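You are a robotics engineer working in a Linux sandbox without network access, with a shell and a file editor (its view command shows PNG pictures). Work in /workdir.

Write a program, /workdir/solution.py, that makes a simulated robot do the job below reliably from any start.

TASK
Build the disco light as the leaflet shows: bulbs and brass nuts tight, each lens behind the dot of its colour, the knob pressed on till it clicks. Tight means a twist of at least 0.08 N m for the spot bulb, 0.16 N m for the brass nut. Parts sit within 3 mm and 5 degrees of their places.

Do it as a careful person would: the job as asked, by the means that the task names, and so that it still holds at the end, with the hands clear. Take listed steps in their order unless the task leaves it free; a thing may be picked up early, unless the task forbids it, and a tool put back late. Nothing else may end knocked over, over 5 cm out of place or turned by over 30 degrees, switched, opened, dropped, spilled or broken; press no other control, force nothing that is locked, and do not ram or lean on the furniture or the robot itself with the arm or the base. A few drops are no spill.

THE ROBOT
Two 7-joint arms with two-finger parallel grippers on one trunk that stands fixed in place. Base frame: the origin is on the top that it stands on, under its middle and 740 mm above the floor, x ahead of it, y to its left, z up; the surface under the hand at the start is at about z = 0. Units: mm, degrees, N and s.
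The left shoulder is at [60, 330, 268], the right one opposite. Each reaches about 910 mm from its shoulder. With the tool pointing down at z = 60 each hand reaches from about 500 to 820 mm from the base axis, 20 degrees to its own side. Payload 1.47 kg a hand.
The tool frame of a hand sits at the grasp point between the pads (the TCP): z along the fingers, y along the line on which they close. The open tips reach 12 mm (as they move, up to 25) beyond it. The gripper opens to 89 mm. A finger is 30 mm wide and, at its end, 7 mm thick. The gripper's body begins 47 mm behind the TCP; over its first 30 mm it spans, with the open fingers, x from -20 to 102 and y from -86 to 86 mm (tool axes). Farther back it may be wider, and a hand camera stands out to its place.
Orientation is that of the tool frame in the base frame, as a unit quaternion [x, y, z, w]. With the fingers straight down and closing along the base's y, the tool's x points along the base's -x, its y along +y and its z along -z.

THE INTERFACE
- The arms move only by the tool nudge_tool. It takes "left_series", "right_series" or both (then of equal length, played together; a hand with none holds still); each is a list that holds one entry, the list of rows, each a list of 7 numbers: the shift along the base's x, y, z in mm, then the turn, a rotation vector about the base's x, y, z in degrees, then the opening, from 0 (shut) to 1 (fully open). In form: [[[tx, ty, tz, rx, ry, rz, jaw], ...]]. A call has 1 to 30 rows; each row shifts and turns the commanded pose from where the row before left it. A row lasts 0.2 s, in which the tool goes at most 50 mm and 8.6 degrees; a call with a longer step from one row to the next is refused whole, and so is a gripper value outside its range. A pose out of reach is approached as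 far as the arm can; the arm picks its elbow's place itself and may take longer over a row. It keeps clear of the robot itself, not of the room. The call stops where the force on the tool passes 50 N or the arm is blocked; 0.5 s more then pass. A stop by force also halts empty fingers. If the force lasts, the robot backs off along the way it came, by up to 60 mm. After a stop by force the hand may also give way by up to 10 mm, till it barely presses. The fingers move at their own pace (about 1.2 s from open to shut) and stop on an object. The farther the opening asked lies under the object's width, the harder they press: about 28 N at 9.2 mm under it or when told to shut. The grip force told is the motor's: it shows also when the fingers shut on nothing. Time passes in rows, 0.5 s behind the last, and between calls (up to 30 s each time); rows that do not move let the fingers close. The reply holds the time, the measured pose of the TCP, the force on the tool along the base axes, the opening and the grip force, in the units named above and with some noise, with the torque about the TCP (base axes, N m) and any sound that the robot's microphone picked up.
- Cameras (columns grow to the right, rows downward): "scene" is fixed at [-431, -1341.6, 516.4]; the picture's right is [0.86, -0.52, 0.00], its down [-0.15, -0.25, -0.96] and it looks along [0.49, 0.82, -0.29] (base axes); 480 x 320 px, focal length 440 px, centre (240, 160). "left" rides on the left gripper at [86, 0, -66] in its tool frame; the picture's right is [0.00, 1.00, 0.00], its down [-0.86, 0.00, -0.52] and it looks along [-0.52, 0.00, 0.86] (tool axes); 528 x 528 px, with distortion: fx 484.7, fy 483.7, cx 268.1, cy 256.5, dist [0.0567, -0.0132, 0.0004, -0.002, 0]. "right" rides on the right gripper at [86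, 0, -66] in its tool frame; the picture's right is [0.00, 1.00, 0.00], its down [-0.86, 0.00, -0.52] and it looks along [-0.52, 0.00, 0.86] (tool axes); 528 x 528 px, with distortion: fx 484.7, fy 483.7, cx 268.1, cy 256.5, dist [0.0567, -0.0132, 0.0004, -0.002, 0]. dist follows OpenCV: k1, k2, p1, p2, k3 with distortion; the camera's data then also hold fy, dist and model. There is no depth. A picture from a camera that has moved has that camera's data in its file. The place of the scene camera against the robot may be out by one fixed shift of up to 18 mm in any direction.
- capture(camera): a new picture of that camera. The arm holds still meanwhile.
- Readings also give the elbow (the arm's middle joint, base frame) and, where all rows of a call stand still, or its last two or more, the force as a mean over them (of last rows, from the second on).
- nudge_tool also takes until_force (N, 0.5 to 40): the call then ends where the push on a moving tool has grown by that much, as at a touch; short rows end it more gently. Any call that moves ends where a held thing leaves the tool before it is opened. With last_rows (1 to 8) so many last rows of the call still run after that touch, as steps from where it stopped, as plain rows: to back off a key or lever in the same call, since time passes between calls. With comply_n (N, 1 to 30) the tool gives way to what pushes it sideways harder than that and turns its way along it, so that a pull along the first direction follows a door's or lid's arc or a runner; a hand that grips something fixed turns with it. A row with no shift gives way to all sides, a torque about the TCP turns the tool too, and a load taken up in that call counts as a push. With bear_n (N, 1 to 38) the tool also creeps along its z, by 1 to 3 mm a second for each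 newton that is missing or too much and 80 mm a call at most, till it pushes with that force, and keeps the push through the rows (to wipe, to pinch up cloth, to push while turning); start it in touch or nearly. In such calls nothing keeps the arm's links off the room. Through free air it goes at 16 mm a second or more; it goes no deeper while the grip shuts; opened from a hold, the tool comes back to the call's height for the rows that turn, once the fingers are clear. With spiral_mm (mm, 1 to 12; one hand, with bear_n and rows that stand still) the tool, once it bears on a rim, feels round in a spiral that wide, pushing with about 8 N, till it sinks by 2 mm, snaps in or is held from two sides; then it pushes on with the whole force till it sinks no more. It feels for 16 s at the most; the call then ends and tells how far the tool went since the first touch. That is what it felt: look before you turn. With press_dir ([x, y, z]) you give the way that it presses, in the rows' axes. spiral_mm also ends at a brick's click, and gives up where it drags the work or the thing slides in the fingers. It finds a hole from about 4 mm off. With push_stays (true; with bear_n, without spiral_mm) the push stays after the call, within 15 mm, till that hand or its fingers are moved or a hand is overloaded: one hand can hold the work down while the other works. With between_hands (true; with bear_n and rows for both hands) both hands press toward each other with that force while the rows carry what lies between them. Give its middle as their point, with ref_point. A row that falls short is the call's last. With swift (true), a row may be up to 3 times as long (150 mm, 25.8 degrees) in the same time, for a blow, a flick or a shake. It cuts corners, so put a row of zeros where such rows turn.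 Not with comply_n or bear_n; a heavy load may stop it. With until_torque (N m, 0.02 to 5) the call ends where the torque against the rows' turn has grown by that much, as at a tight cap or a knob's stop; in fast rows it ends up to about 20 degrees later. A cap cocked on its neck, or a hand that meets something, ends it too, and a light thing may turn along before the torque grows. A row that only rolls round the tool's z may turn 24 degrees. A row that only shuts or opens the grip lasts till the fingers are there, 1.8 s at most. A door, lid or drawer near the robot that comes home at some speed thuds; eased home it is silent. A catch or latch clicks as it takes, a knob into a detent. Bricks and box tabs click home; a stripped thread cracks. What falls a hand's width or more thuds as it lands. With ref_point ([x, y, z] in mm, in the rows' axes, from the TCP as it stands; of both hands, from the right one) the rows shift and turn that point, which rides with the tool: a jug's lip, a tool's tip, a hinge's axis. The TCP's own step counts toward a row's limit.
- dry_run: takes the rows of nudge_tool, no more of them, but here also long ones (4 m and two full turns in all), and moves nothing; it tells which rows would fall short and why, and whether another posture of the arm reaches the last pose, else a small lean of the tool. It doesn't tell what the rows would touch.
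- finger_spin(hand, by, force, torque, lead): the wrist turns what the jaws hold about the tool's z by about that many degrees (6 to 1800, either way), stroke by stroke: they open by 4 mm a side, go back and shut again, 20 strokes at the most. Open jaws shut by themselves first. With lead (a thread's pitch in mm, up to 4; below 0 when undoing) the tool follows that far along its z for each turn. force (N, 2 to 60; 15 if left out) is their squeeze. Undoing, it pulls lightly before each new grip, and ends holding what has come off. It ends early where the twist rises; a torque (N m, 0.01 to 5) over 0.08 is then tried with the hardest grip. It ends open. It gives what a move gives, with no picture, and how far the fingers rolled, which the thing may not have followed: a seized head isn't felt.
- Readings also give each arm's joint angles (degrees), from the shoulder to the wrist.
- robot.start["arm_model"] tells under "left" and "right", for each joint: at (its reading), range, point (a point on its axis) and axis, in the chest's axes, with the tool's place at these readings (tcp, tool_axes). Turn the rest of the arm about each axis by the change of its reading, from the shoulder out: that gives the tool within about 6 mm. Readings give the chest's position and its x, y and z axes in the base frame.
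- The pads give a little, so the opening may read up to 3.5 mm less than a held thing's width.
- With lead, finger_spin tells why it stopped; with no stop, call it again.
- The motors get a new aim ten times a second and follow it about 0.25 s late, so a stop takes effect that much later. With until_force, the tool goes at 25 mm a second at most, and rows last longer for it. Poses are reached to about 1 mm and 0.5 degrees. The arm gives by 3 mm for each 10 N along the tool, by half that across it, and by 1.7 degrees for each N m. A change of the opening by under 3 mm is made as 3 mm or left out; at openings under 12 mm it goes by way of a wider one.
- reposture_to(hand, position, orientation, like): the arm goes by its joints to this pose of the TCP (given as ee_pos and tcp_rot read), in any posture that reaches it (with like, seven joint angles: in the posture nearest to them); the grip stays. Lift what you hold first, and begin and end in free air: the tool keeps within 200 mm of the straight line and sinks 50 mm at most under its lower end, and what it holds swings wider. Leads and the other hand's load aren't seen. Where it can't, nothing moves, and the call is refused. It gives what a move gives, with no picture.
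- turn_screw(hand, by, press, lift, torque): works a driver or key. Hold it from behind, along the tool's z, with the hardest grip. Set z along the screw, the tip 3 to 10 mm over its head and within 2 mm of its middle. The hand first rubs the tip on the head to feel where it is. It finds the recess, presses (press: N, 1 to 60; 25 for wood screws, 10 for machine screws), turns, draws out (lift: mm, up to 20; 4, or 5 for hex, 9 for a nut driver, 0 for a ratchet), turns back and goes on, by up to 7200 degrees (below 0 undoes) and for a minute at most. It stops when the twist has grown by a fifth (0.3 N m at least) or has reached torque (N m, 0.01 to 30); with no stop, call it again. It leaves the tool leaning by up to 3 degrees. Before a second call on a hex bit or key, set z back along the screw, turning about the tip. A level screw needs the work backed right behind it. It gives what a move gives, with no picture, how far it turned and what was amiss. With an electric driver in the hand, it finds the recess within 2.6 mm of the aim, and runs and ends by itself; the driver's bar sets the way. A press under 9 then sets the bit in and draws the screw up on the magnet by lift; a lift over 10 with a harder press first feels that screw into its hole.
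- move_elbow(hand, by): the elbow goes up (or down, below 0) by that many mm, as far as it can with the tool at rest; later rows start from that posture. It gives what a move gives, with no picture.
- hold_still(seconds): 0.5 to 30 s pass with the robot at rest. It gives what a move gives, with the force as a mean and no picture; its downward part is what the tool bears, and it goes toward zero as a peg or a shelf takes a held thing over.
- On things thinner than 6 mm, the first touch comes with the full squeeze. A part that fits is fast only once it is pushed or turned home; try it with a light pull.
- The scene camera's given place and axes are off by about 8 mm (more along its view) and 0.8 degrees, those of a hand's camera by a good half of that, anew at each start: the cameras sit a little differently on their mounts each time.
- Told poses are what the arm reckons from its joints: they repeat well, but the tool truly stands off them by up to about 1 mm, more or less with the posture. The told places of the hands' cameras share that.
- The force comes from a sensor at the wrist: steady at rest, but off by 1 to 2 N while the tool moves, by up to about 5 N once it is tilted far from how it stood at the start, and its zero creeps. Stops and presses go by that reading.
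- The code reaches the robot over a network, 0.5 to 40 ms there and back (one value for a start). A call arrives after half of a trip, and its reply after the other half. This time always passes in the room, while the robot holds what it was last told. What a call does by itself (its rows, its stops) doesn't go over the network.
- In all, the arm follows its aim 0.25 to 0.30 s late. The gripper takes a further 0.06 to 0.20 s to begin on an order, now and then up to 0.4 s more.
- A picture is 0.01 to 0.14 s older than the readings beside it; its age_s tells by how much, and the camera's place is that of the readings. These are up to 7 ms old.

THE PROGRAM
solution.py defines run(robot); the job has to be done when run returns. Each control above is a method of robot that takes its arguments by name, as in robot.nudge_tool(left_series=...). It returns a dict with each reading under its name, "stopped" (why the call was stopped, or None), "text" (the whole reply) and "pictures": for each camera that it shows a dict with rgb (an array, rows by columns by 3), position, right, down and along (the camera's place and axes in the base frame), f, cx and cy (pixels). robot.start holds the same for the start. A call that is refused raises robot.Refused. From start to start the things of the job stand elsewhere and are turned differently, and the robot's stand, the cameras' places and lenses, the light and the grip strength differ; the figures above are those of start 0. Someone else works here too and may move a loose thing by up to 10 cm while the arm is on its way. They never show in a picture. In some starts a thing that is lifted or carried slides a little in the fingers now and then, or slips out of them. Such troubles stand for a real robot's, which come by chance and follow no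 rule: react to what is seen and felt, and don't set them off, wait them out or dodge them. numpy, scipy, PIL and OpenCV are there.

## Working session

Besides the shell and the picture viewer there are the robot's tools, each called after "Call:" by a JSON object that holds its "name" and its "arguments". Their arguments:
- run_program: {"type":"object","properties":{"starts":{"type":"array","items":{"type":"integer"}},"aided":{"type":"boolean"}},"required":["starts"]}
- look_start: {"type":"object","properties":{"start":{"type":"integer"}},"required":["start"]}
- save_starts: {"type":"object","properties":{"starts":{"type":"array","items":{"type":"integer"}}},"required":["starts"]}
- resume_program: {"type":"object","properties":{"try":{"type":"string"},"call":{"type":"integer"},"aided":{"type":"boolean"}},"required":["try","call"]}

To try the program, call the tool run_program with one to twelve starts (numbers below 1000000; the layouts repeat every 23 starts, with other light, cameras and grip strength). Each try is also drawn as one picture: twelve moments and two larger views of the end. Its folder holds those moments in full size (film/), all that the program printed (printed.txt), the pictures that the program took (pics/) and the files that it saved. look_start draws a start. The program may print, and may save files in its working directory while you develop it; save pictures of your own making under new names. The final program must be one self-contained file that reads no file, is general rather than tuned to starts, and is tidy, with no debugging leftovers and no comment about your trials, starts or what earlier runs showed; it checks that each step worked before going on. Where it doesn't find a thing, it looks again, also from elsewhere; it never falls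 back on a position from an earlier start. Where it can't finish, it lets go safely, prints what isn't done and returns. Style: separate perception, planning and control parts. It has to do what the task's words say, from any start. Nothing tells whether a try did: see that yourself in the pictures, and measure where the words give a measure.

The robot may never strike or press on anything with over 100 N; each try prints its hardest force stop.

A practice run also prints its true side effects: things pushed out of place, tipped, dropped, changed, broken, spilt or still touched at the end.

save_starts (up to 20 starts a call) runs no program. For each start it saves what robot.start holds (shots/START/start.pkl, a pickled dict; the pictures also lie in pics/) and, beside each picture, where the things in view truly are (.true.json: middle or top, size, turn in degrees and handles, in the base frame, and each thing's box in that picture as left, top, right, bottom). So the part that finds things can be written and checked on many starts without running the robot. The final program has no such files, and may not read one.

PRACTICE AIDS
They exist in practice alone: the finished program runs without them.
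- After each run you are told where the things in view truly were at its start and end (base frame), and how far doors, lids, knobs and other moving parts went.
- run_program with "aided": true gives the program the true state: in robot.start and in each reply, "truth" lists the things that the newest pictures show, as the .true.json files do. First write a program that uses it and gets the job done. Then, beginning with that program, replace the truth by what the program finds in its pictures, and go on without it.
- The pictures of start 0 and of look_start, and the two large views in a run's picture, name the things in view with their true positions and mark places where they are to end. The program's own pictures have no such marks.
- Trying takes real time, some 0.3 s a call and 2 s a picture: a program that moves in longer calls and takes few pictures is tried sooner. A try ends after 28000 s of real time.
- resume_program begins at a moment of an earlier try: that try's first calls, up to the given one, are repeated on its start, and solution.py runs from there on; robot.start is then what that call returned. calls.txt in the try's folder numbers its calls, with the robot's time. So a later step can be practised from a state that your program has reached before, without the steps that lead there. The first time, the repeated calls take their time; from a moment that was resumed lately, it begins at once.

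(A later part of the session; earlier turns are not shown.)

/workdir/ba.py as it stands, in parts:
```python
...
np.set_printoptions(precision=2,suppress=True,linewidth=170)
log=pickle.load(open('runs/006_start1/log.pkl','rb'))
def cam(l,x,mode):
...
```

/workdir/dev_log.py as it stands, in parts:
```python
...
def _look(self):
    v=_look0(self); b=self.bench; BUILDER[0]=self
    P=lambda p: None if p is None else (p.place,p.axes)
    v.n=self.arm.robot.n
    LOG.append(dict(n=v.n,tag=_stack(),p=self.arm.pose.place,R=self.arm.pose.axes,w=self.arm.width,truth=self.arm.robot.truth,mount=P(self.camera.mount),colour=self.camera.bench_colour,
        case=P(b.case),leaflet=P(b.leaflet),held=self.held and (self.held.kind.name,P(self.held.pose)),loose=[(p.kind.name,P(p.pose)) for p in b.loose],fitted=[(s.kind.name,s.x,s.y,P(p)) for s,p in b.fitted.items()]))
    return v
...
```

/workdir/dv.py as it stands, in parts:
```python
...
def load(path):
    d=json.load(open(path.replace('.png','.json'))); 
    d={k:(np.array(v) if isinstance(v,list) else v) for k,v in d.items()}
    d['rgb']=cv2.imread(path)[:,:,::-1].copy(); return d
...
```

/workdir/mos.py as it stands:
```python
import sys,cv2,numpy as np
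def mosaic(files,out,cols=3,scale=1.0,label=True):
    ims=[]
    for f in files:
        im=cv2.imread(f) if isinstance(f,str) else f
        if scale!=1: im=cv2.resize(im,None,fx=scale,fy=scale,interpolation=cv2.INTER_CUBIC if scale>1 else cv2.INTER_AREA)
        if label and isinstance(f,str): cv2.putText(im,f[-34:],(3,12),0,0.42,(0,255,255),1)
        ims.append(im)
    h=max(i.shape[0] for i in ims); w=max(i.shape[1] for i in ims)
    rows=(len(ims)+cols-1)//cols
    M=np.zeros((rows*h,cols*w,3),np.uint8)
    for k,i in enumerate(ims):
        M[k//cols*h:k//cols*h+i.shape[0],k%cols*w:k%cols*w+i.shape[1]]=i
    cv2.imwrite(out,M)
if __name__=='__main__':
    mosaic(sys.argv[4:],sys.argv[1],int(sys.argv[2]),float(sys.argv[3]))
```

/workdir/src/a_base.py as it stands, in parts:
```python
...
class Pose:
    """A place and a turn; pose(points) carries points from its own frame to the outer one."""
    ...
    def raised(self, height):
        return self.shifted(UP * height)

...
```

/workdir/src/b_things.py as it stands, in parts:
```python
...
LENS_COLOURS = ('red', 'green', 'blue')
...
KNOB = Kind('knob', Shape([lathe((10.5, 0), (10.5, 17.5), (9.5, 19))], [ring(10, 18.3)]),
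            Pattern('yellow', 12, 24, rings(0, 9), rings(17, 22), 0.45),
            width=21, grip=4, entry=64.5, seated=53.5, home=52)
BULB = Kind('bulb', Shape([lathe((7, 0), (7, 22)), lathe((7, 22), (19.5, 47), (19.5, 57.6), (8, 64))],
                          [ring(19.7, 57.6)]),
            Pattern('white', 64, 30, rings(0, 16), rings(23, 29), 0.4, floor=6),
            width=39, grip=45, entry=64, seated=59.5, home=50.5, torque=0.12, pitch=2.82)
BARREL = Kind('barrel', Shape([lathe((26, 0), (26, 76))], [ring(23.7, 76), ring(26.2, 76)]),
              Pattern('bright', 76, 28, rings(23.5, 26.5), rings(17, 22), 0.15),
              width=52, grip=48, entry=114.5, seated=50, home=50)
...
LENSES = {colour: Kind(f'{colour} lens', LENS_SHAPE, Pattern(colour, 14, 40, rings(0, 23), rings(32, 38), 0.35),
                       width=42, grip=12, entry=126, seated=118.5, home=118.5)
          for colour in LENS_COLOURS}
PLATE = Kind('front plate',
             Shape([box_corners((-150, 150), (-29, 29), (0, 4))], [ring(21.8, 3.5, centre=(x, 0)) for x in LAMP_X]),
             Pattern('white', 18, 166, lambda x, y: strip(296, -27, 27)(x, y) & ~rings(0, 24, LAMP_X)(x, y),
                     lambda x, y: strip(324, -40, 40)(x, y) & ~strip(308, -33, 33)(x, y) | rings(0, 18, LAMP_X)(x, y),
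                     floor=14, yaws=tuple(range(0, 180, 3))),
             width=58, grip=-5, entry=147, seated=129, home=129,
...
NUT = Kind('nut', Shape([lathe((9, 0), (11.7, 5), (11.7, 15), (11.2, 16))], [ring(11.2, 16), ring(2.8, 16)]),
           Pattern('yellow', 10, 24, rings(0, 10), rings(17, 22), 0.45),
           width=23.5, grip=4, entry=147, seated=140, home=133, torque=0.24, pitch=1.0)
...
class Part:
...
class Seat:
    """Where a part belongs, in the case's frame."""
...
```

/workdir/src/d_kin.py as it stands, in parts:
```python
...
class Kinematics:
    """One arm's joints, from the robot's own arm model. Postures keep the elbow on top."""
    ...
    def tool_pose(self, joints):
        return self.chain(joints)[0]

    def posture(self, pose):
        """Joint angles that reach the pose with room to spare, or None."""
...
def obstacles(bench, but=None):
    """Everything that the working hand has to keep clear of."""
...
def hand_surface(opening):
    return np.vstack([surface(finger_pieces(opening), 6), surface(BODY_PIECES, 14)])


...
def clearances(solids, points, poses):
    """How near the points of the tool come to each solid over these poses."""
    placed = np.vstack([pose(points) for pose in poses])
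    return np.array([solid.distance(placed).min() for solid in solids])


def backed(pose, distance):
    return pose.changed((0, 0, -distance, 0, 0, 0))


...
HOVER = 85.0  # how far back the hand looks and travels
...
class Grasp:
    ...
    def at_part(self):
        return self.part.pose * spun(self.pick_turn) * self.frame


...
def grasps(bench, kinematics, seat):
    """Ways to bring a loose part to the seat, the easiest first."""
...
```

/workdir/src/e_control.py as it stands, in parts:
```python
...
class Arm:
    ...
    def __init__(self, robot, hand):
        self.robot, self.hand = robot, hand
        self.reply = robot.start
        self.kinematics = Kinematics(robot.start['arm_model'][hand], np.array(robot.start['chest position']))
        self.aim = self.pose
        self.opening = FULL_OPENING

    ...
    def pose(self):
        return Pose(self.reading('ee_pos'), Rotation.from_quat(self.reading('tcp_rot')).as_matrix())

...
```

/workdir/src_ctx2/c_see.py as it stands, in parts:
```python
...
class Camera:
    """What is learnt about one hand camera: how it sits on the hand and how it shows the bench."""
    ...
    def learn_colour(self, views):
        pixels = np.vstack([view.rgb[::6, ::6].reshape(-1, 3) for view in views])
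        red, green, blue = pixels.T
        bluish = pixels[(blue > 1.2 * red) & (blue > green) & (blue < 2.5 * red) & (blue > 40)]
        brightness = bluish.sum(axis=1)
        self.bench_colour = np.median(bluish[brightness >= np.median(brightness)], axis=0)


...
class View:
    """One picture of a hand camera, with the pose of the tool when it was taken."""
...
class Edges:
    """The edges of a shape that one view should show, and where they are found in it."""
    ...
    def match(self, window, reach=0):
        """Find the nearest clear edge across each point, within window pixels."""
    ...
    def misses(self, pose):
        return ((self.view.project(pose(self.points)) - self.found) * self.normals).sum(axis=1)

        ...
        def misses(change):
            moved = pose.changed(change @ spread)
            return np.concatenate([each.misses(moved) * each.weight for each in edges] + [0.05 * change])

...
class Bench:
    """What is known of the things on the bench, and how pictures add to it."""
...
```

Call:
{"name": "run_program", "arguments": {"starts": [1,7], "aided": true}}

```text
start 1: the program ran to its end; ended at 175 s after 143 calls; force stops 0; side effects: chaser knob is still touched; picture: runs/014_start1/film.png
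truly, at the start (base frame, mm): disco light case middle [322.0, -253.0, 73.0], turned -82.0 degrees; lamp barrel middle [358.0, -474.0, 38.0], turned -1.0 degrees; red lens middle [287.0, -665.0, 14.0], turned 18.0 degrees; lamp barrel middle [357.0, -548.0, 38.0], turned 0.0 degrees; green lens middle [275.0, -465.0, 14.0], turned 0.0 degrees; lamp barrel middle [409.0, -624.0, 38.0], turned -16.0 degrees; blue lens middle [216.0, -560.0, 14.0], turned 6.0 degrees; front plate middle [406.0, 106.0, 16.0], turned -117.0 degrees; spot bulb middle [118.0, 84.0, 38.0], turned 12.0 degrees; spot bulb middle [130.0, 25.0, 38.0], turned 12.0 degrees; spot bulb middle [143.0, -34.0, 38.0], turned 12.0 degrees; brass nut middle [94.0, -418.0, 8.0], turned 10.0 degrees; brass nut middle [144.0, -559.0, 8.0], turned 0.0 degrees; speed knob middle [214.0, -487.0, 10.0], turned 4.0 degrees; leaflet middle [543.0, -295.0, 133.0], turned -87.0 degrees; filter packet middle [670.0, 280.0, 15.0], turned -85.0 degrees
truly, at the end (base frame, mm): disco light case middle [322.0, -253.0, 73.0], turned -82.0 degrees; lamp barrel middle [358.0, -474.0, 38.0], turned -1.0 degrees; red lens middle [287.0, -665.0, 14.0], turned 18.0 degrees; lamp barrel middle [357.0, -548.0, 38.0], turned 0.0 degrees; green lens middle [275.0, -465.0, 14.0], turned 0.0 degrees; lamp barrel middle [409.0, -624.0, 38.0], turned -16.0 degrees; blue lens middle [216.0, -560.0, 14.0], turned 6.0 degrees; front plate middle [406.0, 106.0, 16.0], turned -117.0 degrees; spot bulb middle [118.0, 84.0, 38.0], turned 12.0 degrees; spot bulb middle [130.0, 25.0, 38.0], turned 12.0 degrees; spot bulb middle [143.0, -34.0, 38.0], turned 12.0 degrees; brass nut middle [94.0, -418.0, 8.0], turned 10.0 degrees; brass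 nut middle [144.0, -559.0, 8.0], turned 0.0 degrees; speed knob middle [287.0, -299.0, 78.0], turned 43.0 degrees; leaflet middle [543.0, -295.0, 133.0], turned -87.0 degrees; bulb block middle [130.0, 25.0, 13.0], turned -78.0 degrees
-- knob x=37.5 call 77 t=83.3 cpu=31
   plan [ 213.7  -486.88] lean 10 cost 17
   SETBACK ('the knob does not go on',) _fit_part>fit_part>put_on>_init call 143
Not done: the knob does not go on

start 7: the program ran to its end; ended at 157 s after 122 calls; force stops 0; side effects: none; picture: runs/014_start7/film.png
truly, at the start (base frame, mm): disco light case middle [303.0, -187.0, 73.0], turned -55.0 degrees; lamp barrel middle [520.0, -282.0, 38.0], turned 15.0 degrees; red lens middle [598.0, -427.0, 14.0], turned 15.0 degrees; lamp barrel middle [608.0, -315.0, 38.0], turned 24.0 degrees; green lens middle [450.0, -345.0, 14.0], turned 51.0 degrees; lamp barrel middle [695.0, -385.0, 38.0], turned 40.0 degrees; blue lens middle [423.0, -435.0, 14.0], turned 26.0 degrees; front plate middle [62.0, 84.0, 16.0], turned -47.0 degrees; spot bulb middle [-3.0, -142.0, 38.0], turned 62.0 degrees; spot bulb middle [50.0, -170.0, 38.0], turned 62.0 degrees; spot bulb middle [103.0, -199.0, 38.0], turned 62.0 degrees; brass nut middle [285.0, -431.0, 8.0], turned 32.0 degrees; brass nut middle [521.0, -492.0, 8.0], turned 48.0 degrees; speed knob middle [377.0, -389.0, 10.0], turned 9.0 degrees; leaflet middle [506.0, -23.0, 133.0], turned -48.0 degrees
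truly, at the end (base frame, mm): disco light case middle [303.0, -187.0, 73.0], turned -55.0 degrees; lamp barrel middle [520.0, -282.0, 38.0], turned 15.0 degrees; red lens middle [598.0, -427.0, 14.0], turned 15.0 degrees; lamp barrel middle [608.0, -315.0, 38.0], turned 24.0 degrees; green lens middle [450.0, -345.0, 14.0], turned 51.0 degrees; lamp barrel middle [695.0, -385.0, 38.0], turned 40.0 degrees; blue lens middle [423.0, -435.0, 14.0], turned 26.0 degrees; front plate middle [62.0, 84.0, 16.0], turned -47.0 degrees; spot bulb middle [-3.0, -142.0, 38.0], turned 62.0 degrees; spot bulb middle [50.0, -170.0, 38.0], turned 62.0 degrees; spot bulb middle [103.0, -199.0, 38.0], turned 62.0 degrees; brass nut middle [285.0, -431.0, 8.0], turned 32.0 degrees; brass nut middle [521.0, -492.0, 8.0], turned 48.0 degrees; speed knob middle [290.0, -242.0, 62.0], turned 45.0 degrees; bulb block middle [50.0, -170.0, 13.0], turned -28.0 degrees; leaflet middle [506.0, -23.0, 133.0], turned -48.0 degrees
-- knob x=37.5 call 78 t=82.2 cpu=30
   plan [ 376.72 -388.46] lean 0 cost 12
-- bulb x=75 call 121 t=154.2 cpu=34
   plan [  -2.6  -141.78] lean 10 cost 24
   SETBACK ('there is no clear way',) _fit_part>fit_part>pick>travel>need>_init call 122
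Not done: there is no clear way
```

```bash
cd /workdir && sed -n '76,105p' runs/014_start1/spy.txt | cut -c1-230; echo; sed -n '78,125p' runs/014_start7/spy.txt | cut -c1-230; tail -3 runs/014_start7/calls.txt; ls runs/014_start7/pics | tail -4
```

```text
76 t=83.3 nudge get_to_know_the_bench>look_from>travel>move p=[317.5, -255.0, 214.8] F=[-0.3, 0.0, -0.2] w=88.8 g=0.0 q=[16, -41, 0, 154, 0, 67, 120]  
77 capture get_to_know_the_bench>look_from>look
78 t=111.0 nudge _fit_part>fit_part>pick>grip p=[317.5, -255.1, 214.7] F=[-0.2, 0.1, -0.1] w=35.3 g=0.0 q=[16, -41, 0, 154, 0, 67, 120]  
79 t=111.9 nudge _fit_part>fit_part>pick>travel>move p=[317.5, -255.1, 214.7] F=[-0.3, 0.0, -0.1] w=35.3 g=0.1 q=[16, -41, 0, 154, 0, 67, 120]  
80 t=114.0 repos _fit_part>fit_part>pick>travel>swing p=[306.6, -391.0, 198.6] F=[-0.2, 0.2, 0.0] w=35.3 g=0.0 q=[-14, -39, 0, 155, -1, 69, 54]  
81 t=116.0 repos _fit_part>fit_part>pick>travel>swing p=[231.2, -497.2, 184.2] F=[0.2, -0.3, 0.0] w=35.3 g=0.1 q=[-43, -37, 1, 155, -2, 71, -12]  
82 t=117.0 nudge _fit_part>fit_part>pick>travel>move p=[225.2, -493.3, 144.7] F=[0.6, -0.3, 0.0] w=35.3 g=0.0 q=[-43, -34, 0, 160, -2, 64, -12]  
83 capture _fit_part>fit_part>pick>look
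84 t=118.3 nudge _fit_part>fit_part>pick>move p=[212.2, -485.2, 61.4] F=[0.2, -0.4, 0.1] w=35.3 g=0.0 q=[-44, -24, 0, 170, -4, 44, -11]  
85 capture _fit_part>fit_part>pick>look
86 t=120.4 nudge _fit_part>fit_part>pick>feel>move p=[212.5, -486.4, 31.0] F=[-0.1, -0.4, 0.2] w=35.3 g=0.1 q=[-44, -16, 0, 171, -4, 35, -10]  
87 t=121.8 nudge _fit_part>fit_part>pick>grip p=[212.5, -486.3, 30.9] F=[-0.1, -0.4, -0.1] w=20.8 g=26.6 q=[-44, -16, 0, 171, -4, 35, -10]  
88 capture _fit_part>fit_part>pick>look
89 t=122.7 nudge _fit_part>fit_part>pick>withdraw>move p=[212.2, -486.0, 61.3] F=[-0.2, -0.3, 0.1] w=20.8 g=26.6 q=[-43, -24, -1, 170, -4, 44, -11]  
90 t=123.9 nudge _fit_part>fit_part>pick>withdraw>move p=[224.8, -493.2, 145.1] F=[0.1, -0.3, 0.3] w=20.8 g=27.0 q=[-44, -35, 1, 161, -2, 64, -12]  
91 capture _fit_part>fit_part>look
92 t=124.8 nudge _fit_part>fit_part>put_on>travel>move p=[224.8, -493.3, 144.9] F=[0.0, -0.3, 0.2] w=20.8 g=27.1 q=[-44, -35, 1, 161, -2, 64, -12]  
93 t=126.0 repos _fit_part>fit_part>put_on>travel>swing p=[285.5, -403.4, 165.5] F=[-0.1, -0.4, 0.0] w=20.8 g=27.0 q=[-17, -35, 0, 157, -1, 68, -6]  
94 t=127.3 repos _fit_part>fit_part>put_on>travel>swing p=[299.0, -294.0, 187.0] F=[-0.1, -0.3, 0.0] w=20.8 g=26.5 q=[8, -36, 0, 154, 0, 72, 0]  
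95 t=128.0 nudge _fit_part>fit_part>put_on>travel>move p=[299.2, -294.4, 187.1] F=[0.0, -0.3, 0.0] w=20.8 g=26.4 q=[8, -36, 0, 154, 0, 72, 0]  
96 capture _fit_part>fit_part>put_on>look
97 t=129.2 nudge _fit_part>fit_part>put_on>move p=[284.9, -296.8, 103.7] F=[0.5, -0.2, 0.2] w=20.8 g=27.1 q=[8, -30, 0, 165, 0, 55, 0]  
98 capture _fit_part>fit_part>put_on>look
99 t=130.1 nudge _fit_part>fit_part>put_on>move p=[284.9, -297.4, 98.0] F=[-0.2, -0.1, -0.1] w=20.8 g=26.4 q=[8, -29, 0, 166, 0, 54, 0]  
100 t=131.6 nudge _fit_part>fit_part>put_on>feel>move p=[285.0, -297.2, 93.3] F=[-0.3, 0.0, 0.6] w=20.8 g=26.8 q=[8, -28, 0, 166, 0, 52, 0]  stopped in row 5 (right hand): the force on the tool changed by as much as was asked; the
101 t=132.3 nudge _fit_part>fit_part>put_on>move p=[284.7, -297.4, 98.6] F=[-0.1, 0.1, -0.1] w=20.8 g=26.6 q=[8, -29, 0, 166, 0, 54, 0]  
102 t=133.1 nudge _fit_part>fit_part>put_on>move p=[285.4, -296.4, 98.3] F=[-0.1, 0.1, -0.1] w=20.8 g=26.9 q=[8, -29, 0, 166, 0, 54, 0]  
103 t=134.5 nudge _fit_part>fit_part>put_on>feel>move p=[285.8, -296.4, 93.2] F=[-0.3, -0.1, 0.1] w=20.8 g=27.1 q=[8, -28, 0, 166, 0, 52, 0]  stopped in row 5 (right hand): the force on the tool changed by as much as was asked; th
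104 t=135.4 nudge _fit_part>fit_part>put_on>move p=[286.0, -296.4, 98.3] F=[0.1, -0.3, -0.2] w=20.8 g=27.0 q=[8, -29, 0, 165, 0, 54, 0]  
105 t=136.2 nudge _fit_part>fit_part>put_on>move p=[286.1, -296.5, 98.3] F=[-0.1, -0.3, -0.2] w=20.8 g=26.9 q=[8, -29, 0, 165, 0, 54, 0]  

78 capture get_to_know_the_bench>look_from>look
79 t=110.0 nudge _fit_part>fit_part>pick>grip p=[298.4, -189.8, 215.0] F=[0.0, -0.1, 0.0] w=35.2 g=0.0 q=[29, -39, 1, 153, 1, 66, 119]  
80 t=111.0 nudge _fit_part>fit_part>pick>travel>move p=[298.4, -189.8, 215.0] F=[0.0, -0.1, 0.1] w=35.2 g=0.1 q=[29, -39, 1, 153, 1, 66, 119]  
81 t=114.0 repos _fit_part>fit_part>pick>travel>swing p=[377.0, -388.7, 183.9] F=[0.0, 0.0, 0.3] w=35.2 g=0.1 q=[-10, -26, 0, 150, 0, 57, 4]  
82 t=114.9 nudge _fit_part>fit_part>pick>travel>move p=[376.3, -388.1, 143.6] F=[-0.1, -0.2, 0.0] w=35.2 g=0.0 q=[-10, -22, 0, 154, 0, 49, 4]  
83 capture _fit_part>fit_part>pick>look
84 t=116.2 nudge _fit_part>fit_part>pick>move p=[377.5, -389.0, 59.4] F=[0.2, -0.3, 0.2] w=35.2 g=0.0 q=[-10, -8, 0, 158, 0, 30, 4]  
85 capture _fit_part>fit_part>pick>look
86 t=118.3 nudge _fit_part>fit_part>pick>feel>move p=[377.3, -388.8, 29.1] F=[0.2, -0.1, 0.3] w=35.2 g=0.0 q=[-10, -2, 0, 159, 0, 23, 4]  
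87 t=119.7 nudge _fit_part>fit_part>pick>grip p=[377.1, -388.6, 28.9] F=[0.1, -0.1, 0.2] w=21.2 g=28.0 q=[-10, -2, 0, 159, -1, 22, 5]  
88 capture _fit_part>fit_part>pick>look
89 t=120.7 nudge _fit_part>fit_part>pick>withdraw>move p=[377.2, -388.5, 59.4] F=[0.2, -0.1, -0.1] w=21.2 g=28.0 q=[-10, -8, 0, 159, -1, 30, 5]  
90 t=121.8 nudge _fit_part>fit_part>pick>withdraw>move p=[377.2, -389.0, 143.9] F=[0.1, -0.1, 0.1] w=21.2 g=27.6 q=[-10, -22, -1, 154, 0, 48, 5]  
91 capture _fit_part>fit_part>look
92 t=122.7 nudge _fit_part>fit_part>put_on>travel>move p=[377.2, -388.9, 143.6] F=[0.0, 0.0, 0.0] w=21.2 g=27.9 q=[-10, -22, -1, 154, 0, 48, 5]  
93 t=124.0 repos _fit_part>fit_part>put_on>travel>swing p=[290.3, -241.7, 186.1] F=[0.3, -0.3, -0.1] w=21.2 g=28.0 q=[21, -45, 0, 161, 0, 64, 1]  
94 t=124.8 nudge _fit_part>fit_part>put_on>travel>move p=[290.7, -242.0, 186.1] F=[0.3, -0.3, -0.1] w=21.2 g=27.4 q=[21, -45, 0, 161, 0, 64, 1]  
95 capture _fit_part>fit_part>put_on>look
96 t=126.0 nudge _fit_part>fit_part>put_on>move p=[290.7, -241.4, 101.7] F=[0.0, 0.1, 0.0] w=21.2 g=28.4 q=[21, -35, 0, 170, 0, 44, 1]  
97 capture _fit_part>fit_part>put_on>look
98 t=126.8 nudge _fit_part>fit_part>put_on>move p=[291.2, -242.1, 96.5] F=[0.0, 0.0, 0.2] w=21.2 g=27.6 q=[21, -34, -1, 171, 0, 43, 0]  
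99 t=128.5 nudge _fit_part>fit_part>put_on>feel>move p=[291.2, -241.9, 90.5] F=[-0.1, -0.1, 0.0] w=21.2 g=28.1 q=[21, -33, -1, 171, 0, 41, 0]  stopped in row 6 (right hand): the force on the tool changed by as much as was asked; t
100 t=129.2 nudge _fit_part>fit_part>put_on>move p=[291.0, -241.8, 96.4] F=[0.2, -0.2, 0.0] w=21.2 g=27.6 q=[21, -34, -1, 171, 0, 43, 0]  
101 t=130.0 nudge _fit_part>fit_part>put_on>move p=[291.0, -241.7, 96.3] F=[0.1, 0.0, -0.2] w=21.2 g=28.4 q=[21, -33, 0, 170, 0, 43, 1]  
102 t=131.6 nudge _fit_part>fit_part>put_on>feel>move p=[291.2, -241.7, 90.6] F=[-0.5, -0.1, 0.4] w=21.2 g=27.5 q=[21, -32, 0, 171, 0, 42, 1]  stopped in row 5 (right hand): the force on the tool changed by as much as was asked; t
103 t=132.4 nudge _fit_part>fit_part>put_on>move p=[291.2, -241.9, 96.1] F=[0.1, 0.1, -0.1] w=21.2 g=27.9 q=[21, -33, 0, 170, 0, 43, 1]  
104 t=133.2 nudge _fit_part>fit_part>put_on>move p=[290.9, -240.8, 96.3] F=[0.0, -0.2, -0.1] w=21.2 g=27.5 q=[21, -34, 0, 171, 0, 43, 1]  
105 t=134.6 nudge _fit_part>fit_part>put_on>feel>move p=[291.8, -240.6, 91.4] F=[-0.3, -0.3, 0.2] w=21.2 g=27.7 q=[21, -32, 0, 171, 0, 41, 1]  stopped in row 4 (right hand): the force on the tool changed by as much as was asked; t
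106 t=135.3 nudge _fit_part>fit_part>put_on>move p=[291.5, -240.7, 96.8] F=[0.0, 0.0, -0.2] w=21.2 g=28.0 q=[21, -34, 0, 171, 0, 43, 1]  
107 t=136.1 nudge _fit_part>fit_part>put_on>move p=[290.5, -241.2, 96.9] F=[0.1, 0.0, -0.1] w=21.2 g=28.1 q=[21, -34, 0, 171, 0, 43, 0]  
108 t=137.8 nudge _fit_part>fit_part>put_on>feel>move p=[290.2, -241.7, 89.9] F=[0.1, -0.2, -0.1] w=21.2 g=27.7 q=[21, -33, 0, 172, 0, 41, 0]  stopped in row 6 (right hand): the force on the tool changed by as much as was asked; t
109 t=138.5 nudge _fit_part>fit_part>put_on>move p=[290.2, -241.8, 97.2] F=[0.2, -0.1, -0.1] w=21.2 g=27.5 q=[21, -34, 0, 171, 0, 43, 0]  
110 t=139.3 nudge _fit_part>fit_part>put_on>move p=[290.0, -241.8, 96.9] F=[0.0, -0.2, -0.4] w=21.2 g=28.0 q=[21, -34, 0, 171, 0, 44, 1]  
111 t=141.9 nudge _fit_part>fit_part>put_on>feel>move p=[290.2, -241.6, 81.9] F=[0.9, 0.3, 1.2] w=21.2 g=27.5 q=[21, -31, 0, 172, 0, 39, 1]  stopped in row 10 (right hand): the force on the tool changed by as much as was asked; th
112 t=143.1 nudge _fit_part>fit_part>let_go>grip p=[289.7, -241.8, 81.5] F=[0.1, -0.1, -0.1] w=35.2 g=0.1 q=[21, -31, 0, 172, 0, 39, 1]  
113 capture _fit_part>fit_part>let_go>look
114 t=143.9 nudge _fit_part>fit_part>let_go>withdraw>move p=[289.4, -241.6, 101.3] F=[0.1, -0.1, 0.1] w=35.2 g=0.1 q=[21, -35, 0, 171, 0, 44, 1]  
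115 t=145.0 nudge _fit_part>fit_part>let_go>withdraw>move p=[290.0, -241.5, 186.0] F=[0.0, 0.1, 0.0] w=35.2 g=0.2 q=[21, -46, 0, 161, 0, 64, 0]  
116 t=146.4 nudge _fit_part>fit_part>press_knob>grip p=[290.0, -241.5, 185.8] F=[-0.2, 0.1, -0.1] w=0.0 g=20.3 q=[21, -46, 0, 161, 0, 64, 0]  
117 t=147.6 nudge _fit_part>fit_part>press_knob>move p=[289.2, -242.0, 104.1] F=[0.2, 0.2, 0.0] w=0.0 g=20.3 q=[21, -36, 0, 170, 0, 46, 0]  
118 t=152.3 nudge _fit_part>fit_part>press_knob>feel>move p=[291.3, -241.4, 95.4] F=[-0.4, -0.4, 1.5] w=0.0 g=22.0 q=[21, -33, 0, 171, 0, 43, 0] {'heard': 'snap'} stopped in row 21 (right hand): the force on the tool changed by as
119 t=153.0 nudge _fit_part>fit_part>press_knob>withdraw>move p=[290.2, -241.8, 109.8] F=[0.1, 0.1, -0.1] w=0.0 g=20.4 q=[21, -36, 0, 170, 0, 47, 0]  
120 t=154.2 nudge _fit_part>fit_part>press_knob>withdraw>move p=[290.3, -241.9, 195.5] F=[0.0, -0.4, 0.0] w=0.0 g=20.2 q=[20, -46, 0, 160, 0, 66, 0]  
121 capture _fit_part>fit_part>look
122 t=157.2 nudge _fit_part>fit_part>pick>grip p=[290.3, -241.7, 195.2] F=[0.2, 0.1, -0.1] w=52.9 g=0.1 q=[20, -46, 0, 160, 0, 66, 0]  
120 154.2 s nudge_tool
121 154.2 s capture
122 157.2 s nudge_tool
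131_right.json
131_right.png
141_right.json
141_right.png
```

```bash
cd /workdir && ls runs/014_start1/pics/*.png | tail -8 | tr '\n' ' '; python3 mos.py v/a.png 3 0.9 $(ls runs/014_start1/pics/*right.png | tail -6); grep -c capture runs/014_start1/calls.txt; ls runs/014_start1/pics/*right.png | wc -l; sed -n '106,143p' runs/014_start1/spy.txt | grep feel | cut -c1-130
```

```text
runs/014_start1/pics/085_right.png runs/014_start1/pics/090_right.png runs/014_start1/pics/098_right.png runs/014_start1/pics/100_right.png runs/014_start1/pics/103_right.png runs/014_start1/pics/107_right.png runs/014_start1/pics/112_right.png runs/014_start1/pics/114_right.png 24
25
106 t=137.7 nudge _fit_part>fit_part>put_on>feel>move p=[286.0, -296.7, 93.1] F=[-0.3, -0.2, 0.3] w=20.8 g=27.1 q=[8, -28, 0, 166,
109 t=140.9 nudge _fit_part>fit_part>put_on>feel>move p=[284.2, -296.2, 92.4] F=[0.1, -0.1, -0.5] w=20.8 g=26.2 q=[8, -28, 0, 166,
112 t=144.1 nudge _fit_part>fit_part>put_on>feel>move p=[284.4, -296.7, 91.7] F=[0.4, 0.5, -0.6] w=20.8 g=26.4 q=[8, -28, 0, 166, 
115 t=147.2 nudge _fit_part>fit_part>put_on>feel>move p=[284.1, -297.6, 93.3] F=[0.4, 1.0, 0.2] w=20.8 g=26.4 q=[8, -28, 0, 166, 0
118 t=150.2 nudge _fit_part>fit_part>put_on>feel>move p=[284.8, -298.2, 93.7] F=[-0.5, 0.1, 0.2] w=20.8 g=26.4 q=[8, -28, 0, 166, 
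121 t=153.2 nudge _fit_part>fit_part>put_on>feel>move p=[287.0, -297.0, 94.1] F=[-0.4, -0.3, 0.4] w=20.8 g=26.8 q=[8, -28, 0, 166,
124 t=156.4 nudge _fit_part>fit_part>put_on>feel>move p=[286.3, -295.4, 93.4] F=[0.1, -0.1, 0.1] w=20.8 g=27.1 q=[8, -27, 0, 165, 
127 t=159.6 nudge _fit_part>fit_part>put_on>feel>move p=[285.1, -295.5, 92.7] F=[-0.2, -0.4, 0.4] w=20.8 g=27.1 q=[8, -28, 0, 166,
130 t=162.8 nudge _fit_part>fit_part>put_on>feel>move p=[284.8, -295.3, 92.9] F=[0.9, -1.5, 1.4] w=20.8 g=26.5 q=[8, -28, 0, 166, 
133 t=165.6 nudge _fit_part>fit_part>put_on>feel>move p=[282.0, -296.8, 94.5] F=[0.2, 0.2, 0.4] w=20.8 g=26.7 q=[8, -29, 1, 166, 0
136 t=168.6 nudge _fit_part>fit_part>put_on>feel>move p=[284.6, -298.1, 93.4] F=[-0.2, 0.4, 0.2] w=20.8 g=26.7 q=[8, -29, 0, 166, 
139 t=171.7 nudge _fit_part>fit_part>put_on>feel>move p=[284.9, -298.5, 93.7] F=[0.1, 0.3, 0.1] w=20.8 g=27.0 q=[8, -28, 0, 166, 0
142 t=174.6 nudge _fit_part>fit_part>put_on>feel>move p=[286.2, -298.5, 94.2] F=[-0.2, 0.0, 0.0] w=20.8 g=26.6 q=[8, -28, 0, 166, 
```

View /workdir/v/a.png

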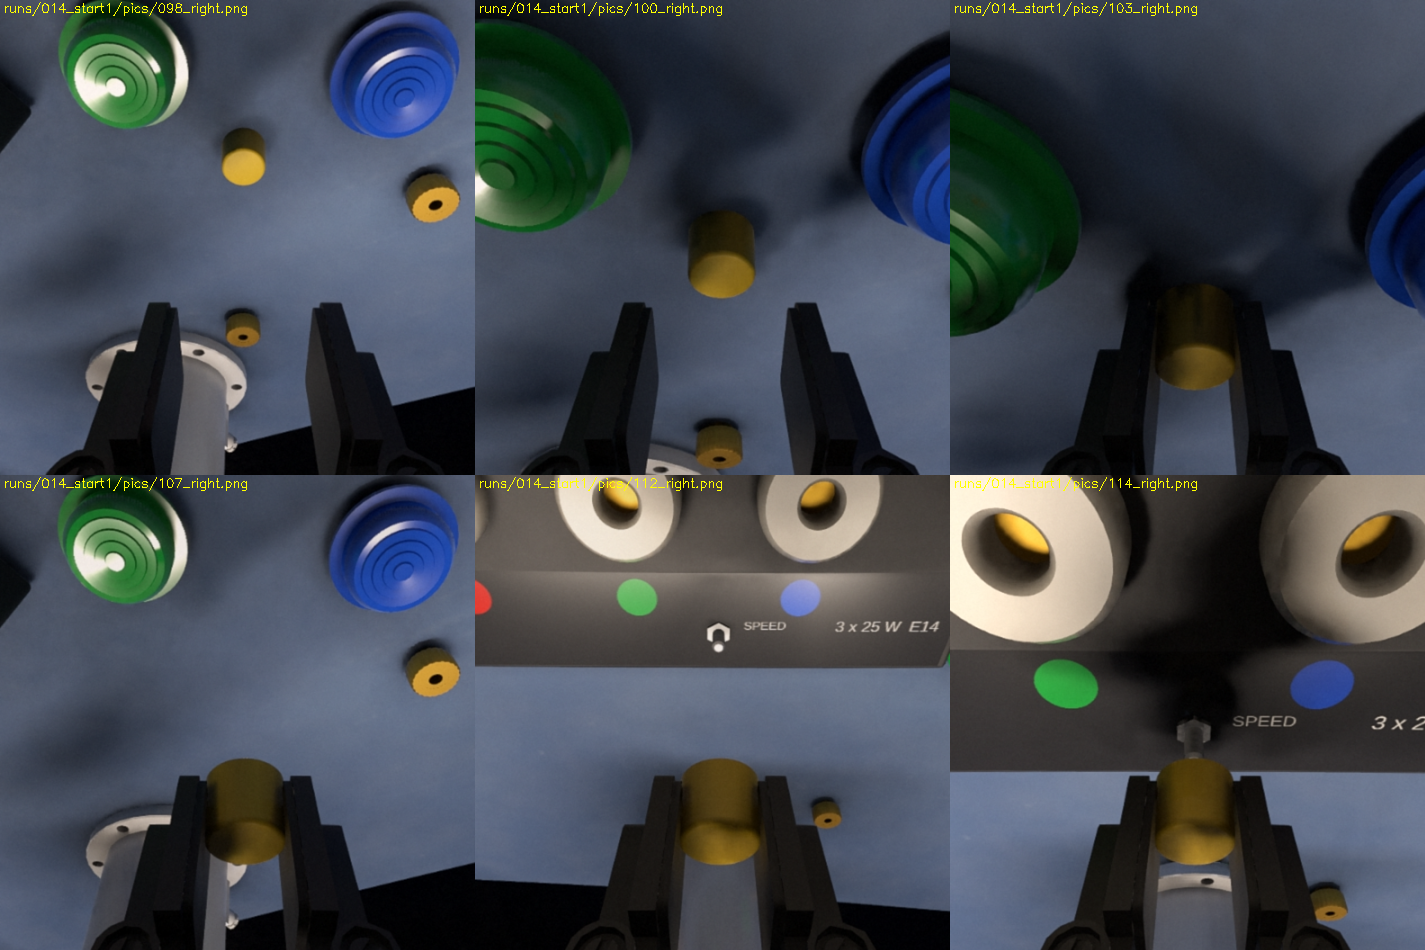

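```bash
cd /workdir && cat > solution.py <<'EOF'
import numpy as np
def run(robot):
    S={'r':robot.start}; J=10/89
    def nud(rows,**kw):
        S['r']=robot.nudge_tool(right_series=[[[*map(float,r),0,0,0,J] for r in rows]],**kw); return S['r']
    def P(): return np.array(S['r']['right_ee_pos'])
    def to(p):
        for _ in range(2): nud([np.array(p)-P()])
    def show(tag):
        r=S['r']; print(tag,r['t'],P(),r['right_ft_force'],r['right_tcp_rot'],(r['stopped'] or '')[:160],{k:v for k,v in r.items() if not k.startswith(('left_','right_','chest')) and k not in('t','text','pictures','truth','stopped')})
    home=np.array([284.3,-296.6,99.0])
    for name in ('until12','spiral','bear','comply'):
        for off in ((1.5,0,0),(0,-1.5,0)):
            to(home+off)
            if name=='until12': nud([(0,0,-1)]*20,until_force=12)
            if name=='comply': nud([(0,0,-1)]*20,until_force=8,comply_n=1)
            if name in('spiral','bear'):
                nud([(0,0,-2)]*10,until_force=3); show('  touch')
                if name=='spiral': nud([(0,0,0)]*5,bear_n=10,spiral_mm=3,press_dir=[0,0,-1])
                else: nud([(0,0,0)]*15,bear_n=10,press_dir=[0,0,-1])
            show(f'{name} {off}')
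            if name=='spiral': print(S['r']['text'][:700])
            nud([(0,0,(99-P()[2])/3)]*3)
EOF
```

```text
(no output)
```

Call:
{"name": "resume_program", "arguments": {"try": "014_start1", "call": 97, "aided": true}}

```text
start 1: the program ran to its end; ended at 184 s after 36 calls; force stops 0; side effects: chaser knob is still touched; picture: runs/015_start1/film.png
truly, at the start (base frame, mm): disco light case middle [322.0, -253.0, 73.0], turned -82.0 degrees; lamp barrel middle [358.0, -474.0, 38.0], turned -1.0 degrees; red lens middle [287.0, -665.0, 14.0], turned 18.0 degrees; lamp barrel middle [357.0, -548.0, 38.0], turned 0.0 degrees; green lens middle [275.0, -465.0, 14.0], turned 0.0 degrees; lamp barrel middle [409.0, -624.0, 38.0], turned -16.0 degrees; blue lens middle [216.0, -560.0, 14.0], turned 6.0 degrees; front plate middle [406.0, 106.0, 16.0], turned -117.0 degrees; spot bulb middle [118.0, 84.0, 38.0], turned 12.0 degrees; spot bulb middle [130.0, 25.0, 38.0], turned 12.0 degrees; spot bulb middle [143.0, -34.0, 38.0], turned 12.0 degrees; brass nut middle [94.0, -418.0, 8.0], turned 10.0 degrees; brass nut middle [144.0, -559.0, 8.0], turned 0.0 degrees; speed knob middle [214.0, -487.0, 10.0], turned 4.0 degrees; leaflet middle [543.0, -295.0, 133.0], turned -87.0 degrees; filter packet middle [670.0, 280.0, 15.0], turned -85.0 degrees
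truly, at the end (base frame, mm): disco light case middle [322.0, -253.0, 73.0], turned -82.0 degrees; lamp barrel middle [358.0, -474.0, 38.0], turned -1.0 degrees; red lens middle [287.0, -665.0, 14.0], turned 18.0 degrees; lamp barrel middle [357.0, -548.0, 38.0], turned 0.0 degrees; green lens middle [275.0, -465.0, 14.0], turned 0.0 degrees; lamp barrel middle [409.0, -624.0, 38.0], turned -16.0 degrees; blue lens middle [216.0, -560.0, 14.0], turned 6.0 degrees; front plate middle [406.0, 106.0, 16.0], turned -117.0 degrees; spot bulb middle [118.0, 84.0, 38.0], turned 12.0 degrees; spot bulb middle [130.0, 25.0, 38.0], turned 12.0 degrees; spot bulb middle [143.0, -34.0, 38.0], turned 12.0 degrees; brass nut middle [94.0, -418.0, 8.0], turned 10.0 degrees; brass nut middle [144.0, -559.0, 8.0], turned 0.0 degrees; speed knob middle [285.0, -299.0, 79.0], turned 44.0 degrees; leaflet middle [543.0, -295.0, 133.0], turned -87.0 degrees; bulb block middle [130.0, 25.0, 13.0], turned -78.0 degrees
.68, 6.45]
right_torque: [0.03, -0.05, 0.0]
right_gripper_width: 20.8
right_grasp_force: 26.9
right_joint angles: [8.1, -27.6, 0.5, 166.8, 0.2, 50.2, 0.4]
right_elbow: [-28.0, -342.2, 552.0]
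right joints allow a turn about the t
  touch 160.4 [ 285.6 -296.4   87.6] [0.0, -0.2, 0.4] [0.994, 0.07, -0.082, 0.007] stopped in row 8 (right hand): the force on the tool changed by as much as was asked; the commanded pose now lies on the row's line, as far along as the tool go {"right joints allow a turn about the tool's z of": [220.0, -230.0], 'stopped in row 8 (right hand)': "the force on the tool changed by as much as was asked; the commanded pose now lies on the row's line, as far along as the tool got"}
bear (1.5, 0, 0) 163.9 [ 285.6 -296.4   87.4] [-4.3, -0.8, 9.4] [0.994, 0.07, -0.082, 0.008]  {"right joints allow a turn about the tool's z of": [220.0, -220.0]}
  touch 168.0 [ 284.1 -299.1   94.7] [-0.4, 0.2, 0.2] [0.994, 0.07, -0.082, 0.007] stopped in row 5 (right hand): the force on the tool changed by as much as was asked; the commanded pose now lies on the row's line, as far along as the tool go {"right joints allow a turn about the tool's z of": [220.0, -230.0], 'stopped in row 5 (right hand)': "the force on the tool changed by as much as was asked; the commanded pose now lies on the row's line, as far along as the tool got"}
bear (0, -1.5, 0) 171.6 [ 284.9 -299.    94.5] [-2.6, -3.0, 8.1] [0.994, 0.069, -0.082, 0.008]  {"right joints allow a turn about the tool's z of": [220.0, -230.0]}
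comply (1.5, 0, 0) 177.4 [ 285.8 -296.5   87.5] [-0.7, 0.1, 0.8] [0.994, 0.07, -0.083, 0.007] stopped in row 14 (right hand): the force on the tool changed by as much as was asked; the commanded pose now lies on the row's line, as far along as the tool g {"right joints allow a turn about the tool's z of": [220.0, -230.0], 'stopped in row 14 (right hand)': "the force on the tool changed by as much as was asked; the commanded pose now lies on the row's line, as far along as the tool got"}
comply (0, -1.5, 0) 182.3 [ 284.1 -298.7   94.5] [0.1, 0.0, 0.2] [0.994, 0.07, -0.083, 0.007] stopped in row 9 (right hand): the force on the tool changed by as much as was asked; the commanded pose now lies on the row's line, as far along as the tool go {"right joints allow a turn about the tool's z of": [220.0, -230.0], 'stopped in row 9 (right hand)': "the force on the tool changed by as much as was asked; the commanded pose now lies on the row's line, as far along as the tool got"}
```

```bash
cd /workdir && grep -v '^left_\|^right_\|^chest' runs/015_start1/printed.txt | sed 's/the commanded pose now lies.*//' | cut -c1-420
```

```text
until12 (1.5, 0, 0) 133.8 [ 286.9 -296.9   92.1] [-0.1, -0.1, -0.1] [0.994, 0.069, -0.087, 0.007] stopped in row 13 (right hand): the force on the tool changed by as much as was asked; 
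until12 (0, -1.5, 0) 138.9 [ 284.  -298.7   94.9] [0.0, -0.2, 0.6] [0.994, 0.069, -0.087, 0.007] stopped in row 9 (right hand): the force on the tool changed by as much as was asked; 
  touch 143.3 [ 286.2 -296.5   91.4] [0.1, 0.7, -0.5] [0.994, 0.069, -0.087, 0.007] stopped in row 6 (right hand): the force on the tool changed by as much as was asked; 
spiral (1.5, 0, 0) 148.7 [ 285.6 -296.3   87.5] [-0.1, 0.5, 0.1] [0.994, 0.07, -0.08, 0.009] stopped in row 5 (right hand): it sank and bears again, or is held from two sides; the commanded pose is now the measured one {"right joints allow a turn about the tool's z of": [210.0, -230.0], 'the right tool went since the first touch': [-0.4, 0.2, -0.4], 'stopped in row 5 (right hand)': 'it sank and bears again, or is hel
t: 148.7
right joints allow a turn about the to
  touch 152.8 [ 284.9 -298.2   94.7] [0.4, 0.4, -0.1] [0.994, 0.07, -0.081, 0.009] stopped in row 5 (right hand): the force on the tool changed by as much as was asked; 
spiral (0, -1.5, 0) 155.7 [ 285.8 -296.3   87.7] [0.8, 0.2, 0.6] [0.994, 0.07, -0.082, 0.007] stopped in row 5 (right hand): it sank and bears again, or is held from two sides; the commanded pose is now the measured one {"right joints allow a turn about the tool's z of": [220.0, -230.0], 'the right tool went since the first touch': [-0.6, 1.3, -5.1], 'stopped in row 5 (right hand)': 'it sank and bears again, or is he
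t: 155.7
right joints allow a turn about the t
  touch 160.4 [ 285.6 -296.4   87.6] [0.0, -0.2, 0.4] [0.994, 0.07, -0.082, 0.007] stopped in row 8 (right hand): the force on the tool changed by as much as was asked; 
bear (1.5, 0, 0) 163.9 [ 285.6 -296.4   87.4] [-4.3, -0.8, 9.4] [0.994, 0.07, -0.082, 0.008]  {"right joints allow a turn about the tool's z of": [220.0, -220.0]}
  touch 168.0 [ 284.1 -299.1   94.7] [-0.4, 0.2, 0.2] [0.994, 0.07, -0.082, 0.007] stopped in row 5 (right hand): the force on the tool changed by as much as was asked; 
bear (0, -1.5, 0) 171.6 [ 284.9 -299.    94.5] [-2.6, -3.0, 8.1] [0.994, 0.069, -0.082, 0.008]  {"right joints allow a turn about the tool's z of": [220.0, -230.0]}
comply (1.5, 0, 0) 177.4 [ 285.8 -296.5   87.5] [-0.7, 0.1, 0.8] [0.994, 0.07, -0.083, 0.007] stopped in row 14 (right hand): the force on the tool changed by as much as was asked; 
comply (0, -1.5, 0) 182.3 [ 284.1 -298.7   94.5] [0.1, 0.0, 0.2] [0.994, 0.07, -0.083, 0.007] stopped in row 9 (right hand): the force on the tool changed by as much as was asked; 
```

```bash
cd /workdir && cat > dev.py <<'EOF'
import glob,pickle,time,sys,json,os
for _f in sorted(glob.glob('/workdir/src/*.py')): exec(compile(open(_f).read(),_f,'exec'))
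from mos import mosaic
np.set_printoptions(precision=2,suppress=True,linewidth=190)
KINDS={k.name:k for k in (KNOB,BULB,BARREL,PLATE,NUT,*LENSES.values())}
TRUE={'speed knob':KNOB,'brass nut':NUT,'spot bulb':BULB,'lamp barrel':BARREL,'front plate':PLATE,**{c+' lens':LENSES[c] for c in LENS_COLOURS}}
def PP(p): return None if p is None else Pose(*p)
def bench_of(l):
    b=Bench(); b.case=PP(l['case']); b.leaflet=PP(l['leaflet']); b.loose=[Part(KINDS[n],PP(p)) for n,p in l['loose']]
    b.fitted={Seat(KINDS[n],x,y):PP(p) for n,x,y,p in l['fitted']}; b.bulb_holes=l.get('holes') or [p.pose.place for p in b.loose if p.kind is BULB]
    return b
def loadrun(path,fresh=False):
    """views of a logged run; each has .n .tag .truth .log"""
    path=path if os.path.exists(path) else 'runs/'+path
    log=pickle.load(open(path+'/log.pkl','rb')); cam=Camera(); V=[]
    files=[f for f in sorted(glob.glob(path+'/pics/*_right.png'),key=lambda f:int(os.path.basename(f).split('_')[0])) if not os.path.basename(f).startswith('000')]
    files=files[len(files)-len(log):]
    for l,f in zip(log,files):
        pic=json.load(open(f[:-3]+'json')); pic['rgb']=cv2.imread(f)[...,::-1]
        v=View(pic,l['p'],l['w'],cam); v.n=l['n']; v.tag=l['tag']; v.truth=l.get('truth') or []; v.log=l; v.file=f; V.append(v)
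        v.held=l['held'] and Part(KINDS[l['held'][0]],PP(l['held'][1]))
    if not fresh: cam.mount=PP(log[-1]['mount']); cam.bench_colour=log[-1]['colour']
    if cam.bench_colour is None: cam.learn_colour(V[:11])
    return V,cam
def kin(s):
    st=pickle.load(open(f'shots/{s%23}/start.pkl','rb')); return Kinematics(st['arm_model']['right'],np.array(st['chest position']))
def overlay(v,shape,pose,hiding=(),scale=3,pad=14,size=None,gamma=0.7,text=''):
    e=Edges(v,shape,pose,hiding)
    if len(e.points)<3: return np.zeros((50,50,3),'u1')
    e.match(2.0)
    lo=np.maximum(e.spots.min(0)-pad,0).astype(int); hi=np.minimum(e.spots.max(0)+pad,528).astype(int)
    if size: scale=size/max(hi-lo)
    im=(255*(v.rgb[lo[1]:hi[1],lo[0]:hi[0],::-1]/255)**gamma).astype('u1'); im=cv2.resize(im,None,fx=scale,fy=scale,interpolation=cv2.INTER_CUBIC)
    ok=(np.abs(e.misses(pose))<1.2)&(e.weight>0)
    for s,o in zip(e.spots,ok): cv2.circle(im,tuple(np.round((s-lo+0.5)*scale-0.5).astype(int).tolist()),1,(255,0,255) if o else (0,255,255),-1)
    cv2.putText(im,text or str(getattr(v,'n','')),(2,12),0,0.45,(255,255,255),1)
    return im
def show(views,out='v/a.png',cols=3,scale=0.8,gamma=0.8):
    ims=[]
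    for v in views:
        im=cv2.resize((255*(v.rgb[...,::-1]/255)**gamma).astype('u1'),None,fx=scale,fy=scale,interpolation=cv2.INTER_AREA)
        cv2.putText(im,f"{v.n} {v.tag[-30:]}",(2,12),0,0.42,(0,255,255),1); ims.append(im)
    mosaic(ims,out,cols,1)
EOF
sed -i "s/^        case=P(b.case),/        holes=b.bulb_holes,case=P(b.case),/" dev_log.py
cat > t.py <<'EOF'
exec(open('dev.py').read())
V,cam=loadrun('014_start7'); v=V[-1]; b=bench_of(v.log); K=kin(7)
seat=Seat(BULB,75,20); g=grasps(b,K,seat)[0]; goal=backed(g.at_part().raised(30),HOVER)
print(goal.place,g.pick_turn,K.posture(goal))
S=obstacles(b); pts=hand_surface(53); start=v.tool; q=K.posture(start)
print(np.round(clearances(S,pts,[start]))); print(np.round(clearances(S,pts,[goal])))
for r in range(0,241,40):
    e=backed(goal,r); l=K.posture(e); print(r,l, None if l is None else np.round(clearances(S,pts,[K.tool_pose(x) for x in np.linspace(q,l,30)])))
EOF
python3 t.py
```

```text
[ -11.8  -132.58  190.94] 315 [113.3  -45.07   0.49 158.62  -3.39  75.79 -20.28]
[173. 305. 279. 322. 126. 412. 439. 183. 231. 506. 533. 194. 235. 282. 210. 123. 130. 111. 114. 148. 145.  88.  84. 212. 176. 257. 224. 306. 277. 366. 203. 277. 237. 228. 207. 197. 339.
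 335. 260. 210. 331. 103.]
[166. 100.  96.  13. 102. 261. 381. 132. 195. 352. 397. 163. 146. 140. 367. 183. 251. 295. 350. 221. 218. 402. 404. 176. 135. 151. 107. 141.  98. 699. 503. 595. 505. 505. 481. 480. 643.
 644. 203. 420. 626. 297.]
0 [113.3  -45.07   0.49 158.62  -3.39  75.79 -20.28] [166.  99.  88.  -5. 102. 182. 290. 132. 195. 288. 352. 148. 143. 140. 196. 119. 110. 109. 113.  74.  69.  88.  84. 155. 112. 145. 102. 139.  96. 366. 203. 277. 237. 228. 207. 197. 339.
 335. 158. 210. 331. 101.]
40 [114.01 -44.76   0.43 151.97  -3.26  82.16 -20.01] [173. 129. 111. -10. 108. 177. 275. 147. 228. 294. 367. 166. 170. 171. 199. 123. 116. 111. 114.  81.  74.  88.  84. 174. 131. 173. 129. 173. 129. 366. 203. 277. 237. 228. 207. 197. 339.
 335. 177. 210. 331. 103.]
80 [114.65 -43.47   0.39 144.85  -3.16  88.01 -19.73] [173. 152. 130.  -8. 118. 171. 261. 171. 231. 302. 383. 179. 190. 199. 200. 123. 121. 111. 114.  87.  77.  88.  84. 189. 146. 197. 153. 204. 160. 366. 203. 277. 237. 228. 207. 197. 339.
 335. 192. 210. 331. 103.]
120 [115.25 -41.42   0.36 137.29  -3.1   93.56 -19.45] [173. 173. 148. -12. 126. 164. 248. 183. 231. 312. 398. 188. 207. 222. 201. 123. 124. 111. 114.  92.  81.  88.  84. 201. 159. 217. 173. 230. 186. 366. 203. 277. 237. 228. 207. 197. 339.
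 335. 206. 210. 331. 103.]
160 [115.81 -38.75   0.34 129.24  -3.06  98.96 -19.18] [173. 193. 166. -17. 126. 158. 236. 183. 231. 322. 412. 193. 220. 241. 201. 123. 127. 111. 114.  98.  86.  88.  84. 208. 168. 233. 191. 252. 209. 366. 203. 277. 237. 228. 207. 197. 339.
 335. 219. 210. 331. 103.]
200 [116.34 -35.5    0.33 120.63  -3.06 104.34 -18.93] [173. 213. 184. -13. 126. 150. 225. 183. 231. 332. 426. 194. 229. 258. 202. 123. 128. 111. 114. 104.  91.  88.  84. 212. 173. 245. 205. 272. 229. 366. 203. 277. 237. 228. 207. 197. 339.
 335. 231. 210. 331. 103.]
240 [116.81 -31.66   0.34 111.31  -3.07 109.84 -18.72] [173. 231. 201. -17. 126. 142. 216. 183. 231. 343. 437. 194. 234. 271. 202. 123. 130. 111. 114. 110.  97.  88.  84. 212. 176. 254. 215. 288. 247. 366. 203. 277. 237. 228. 207. 197. 339.
 335. 241. 210. 331. 103.]
```

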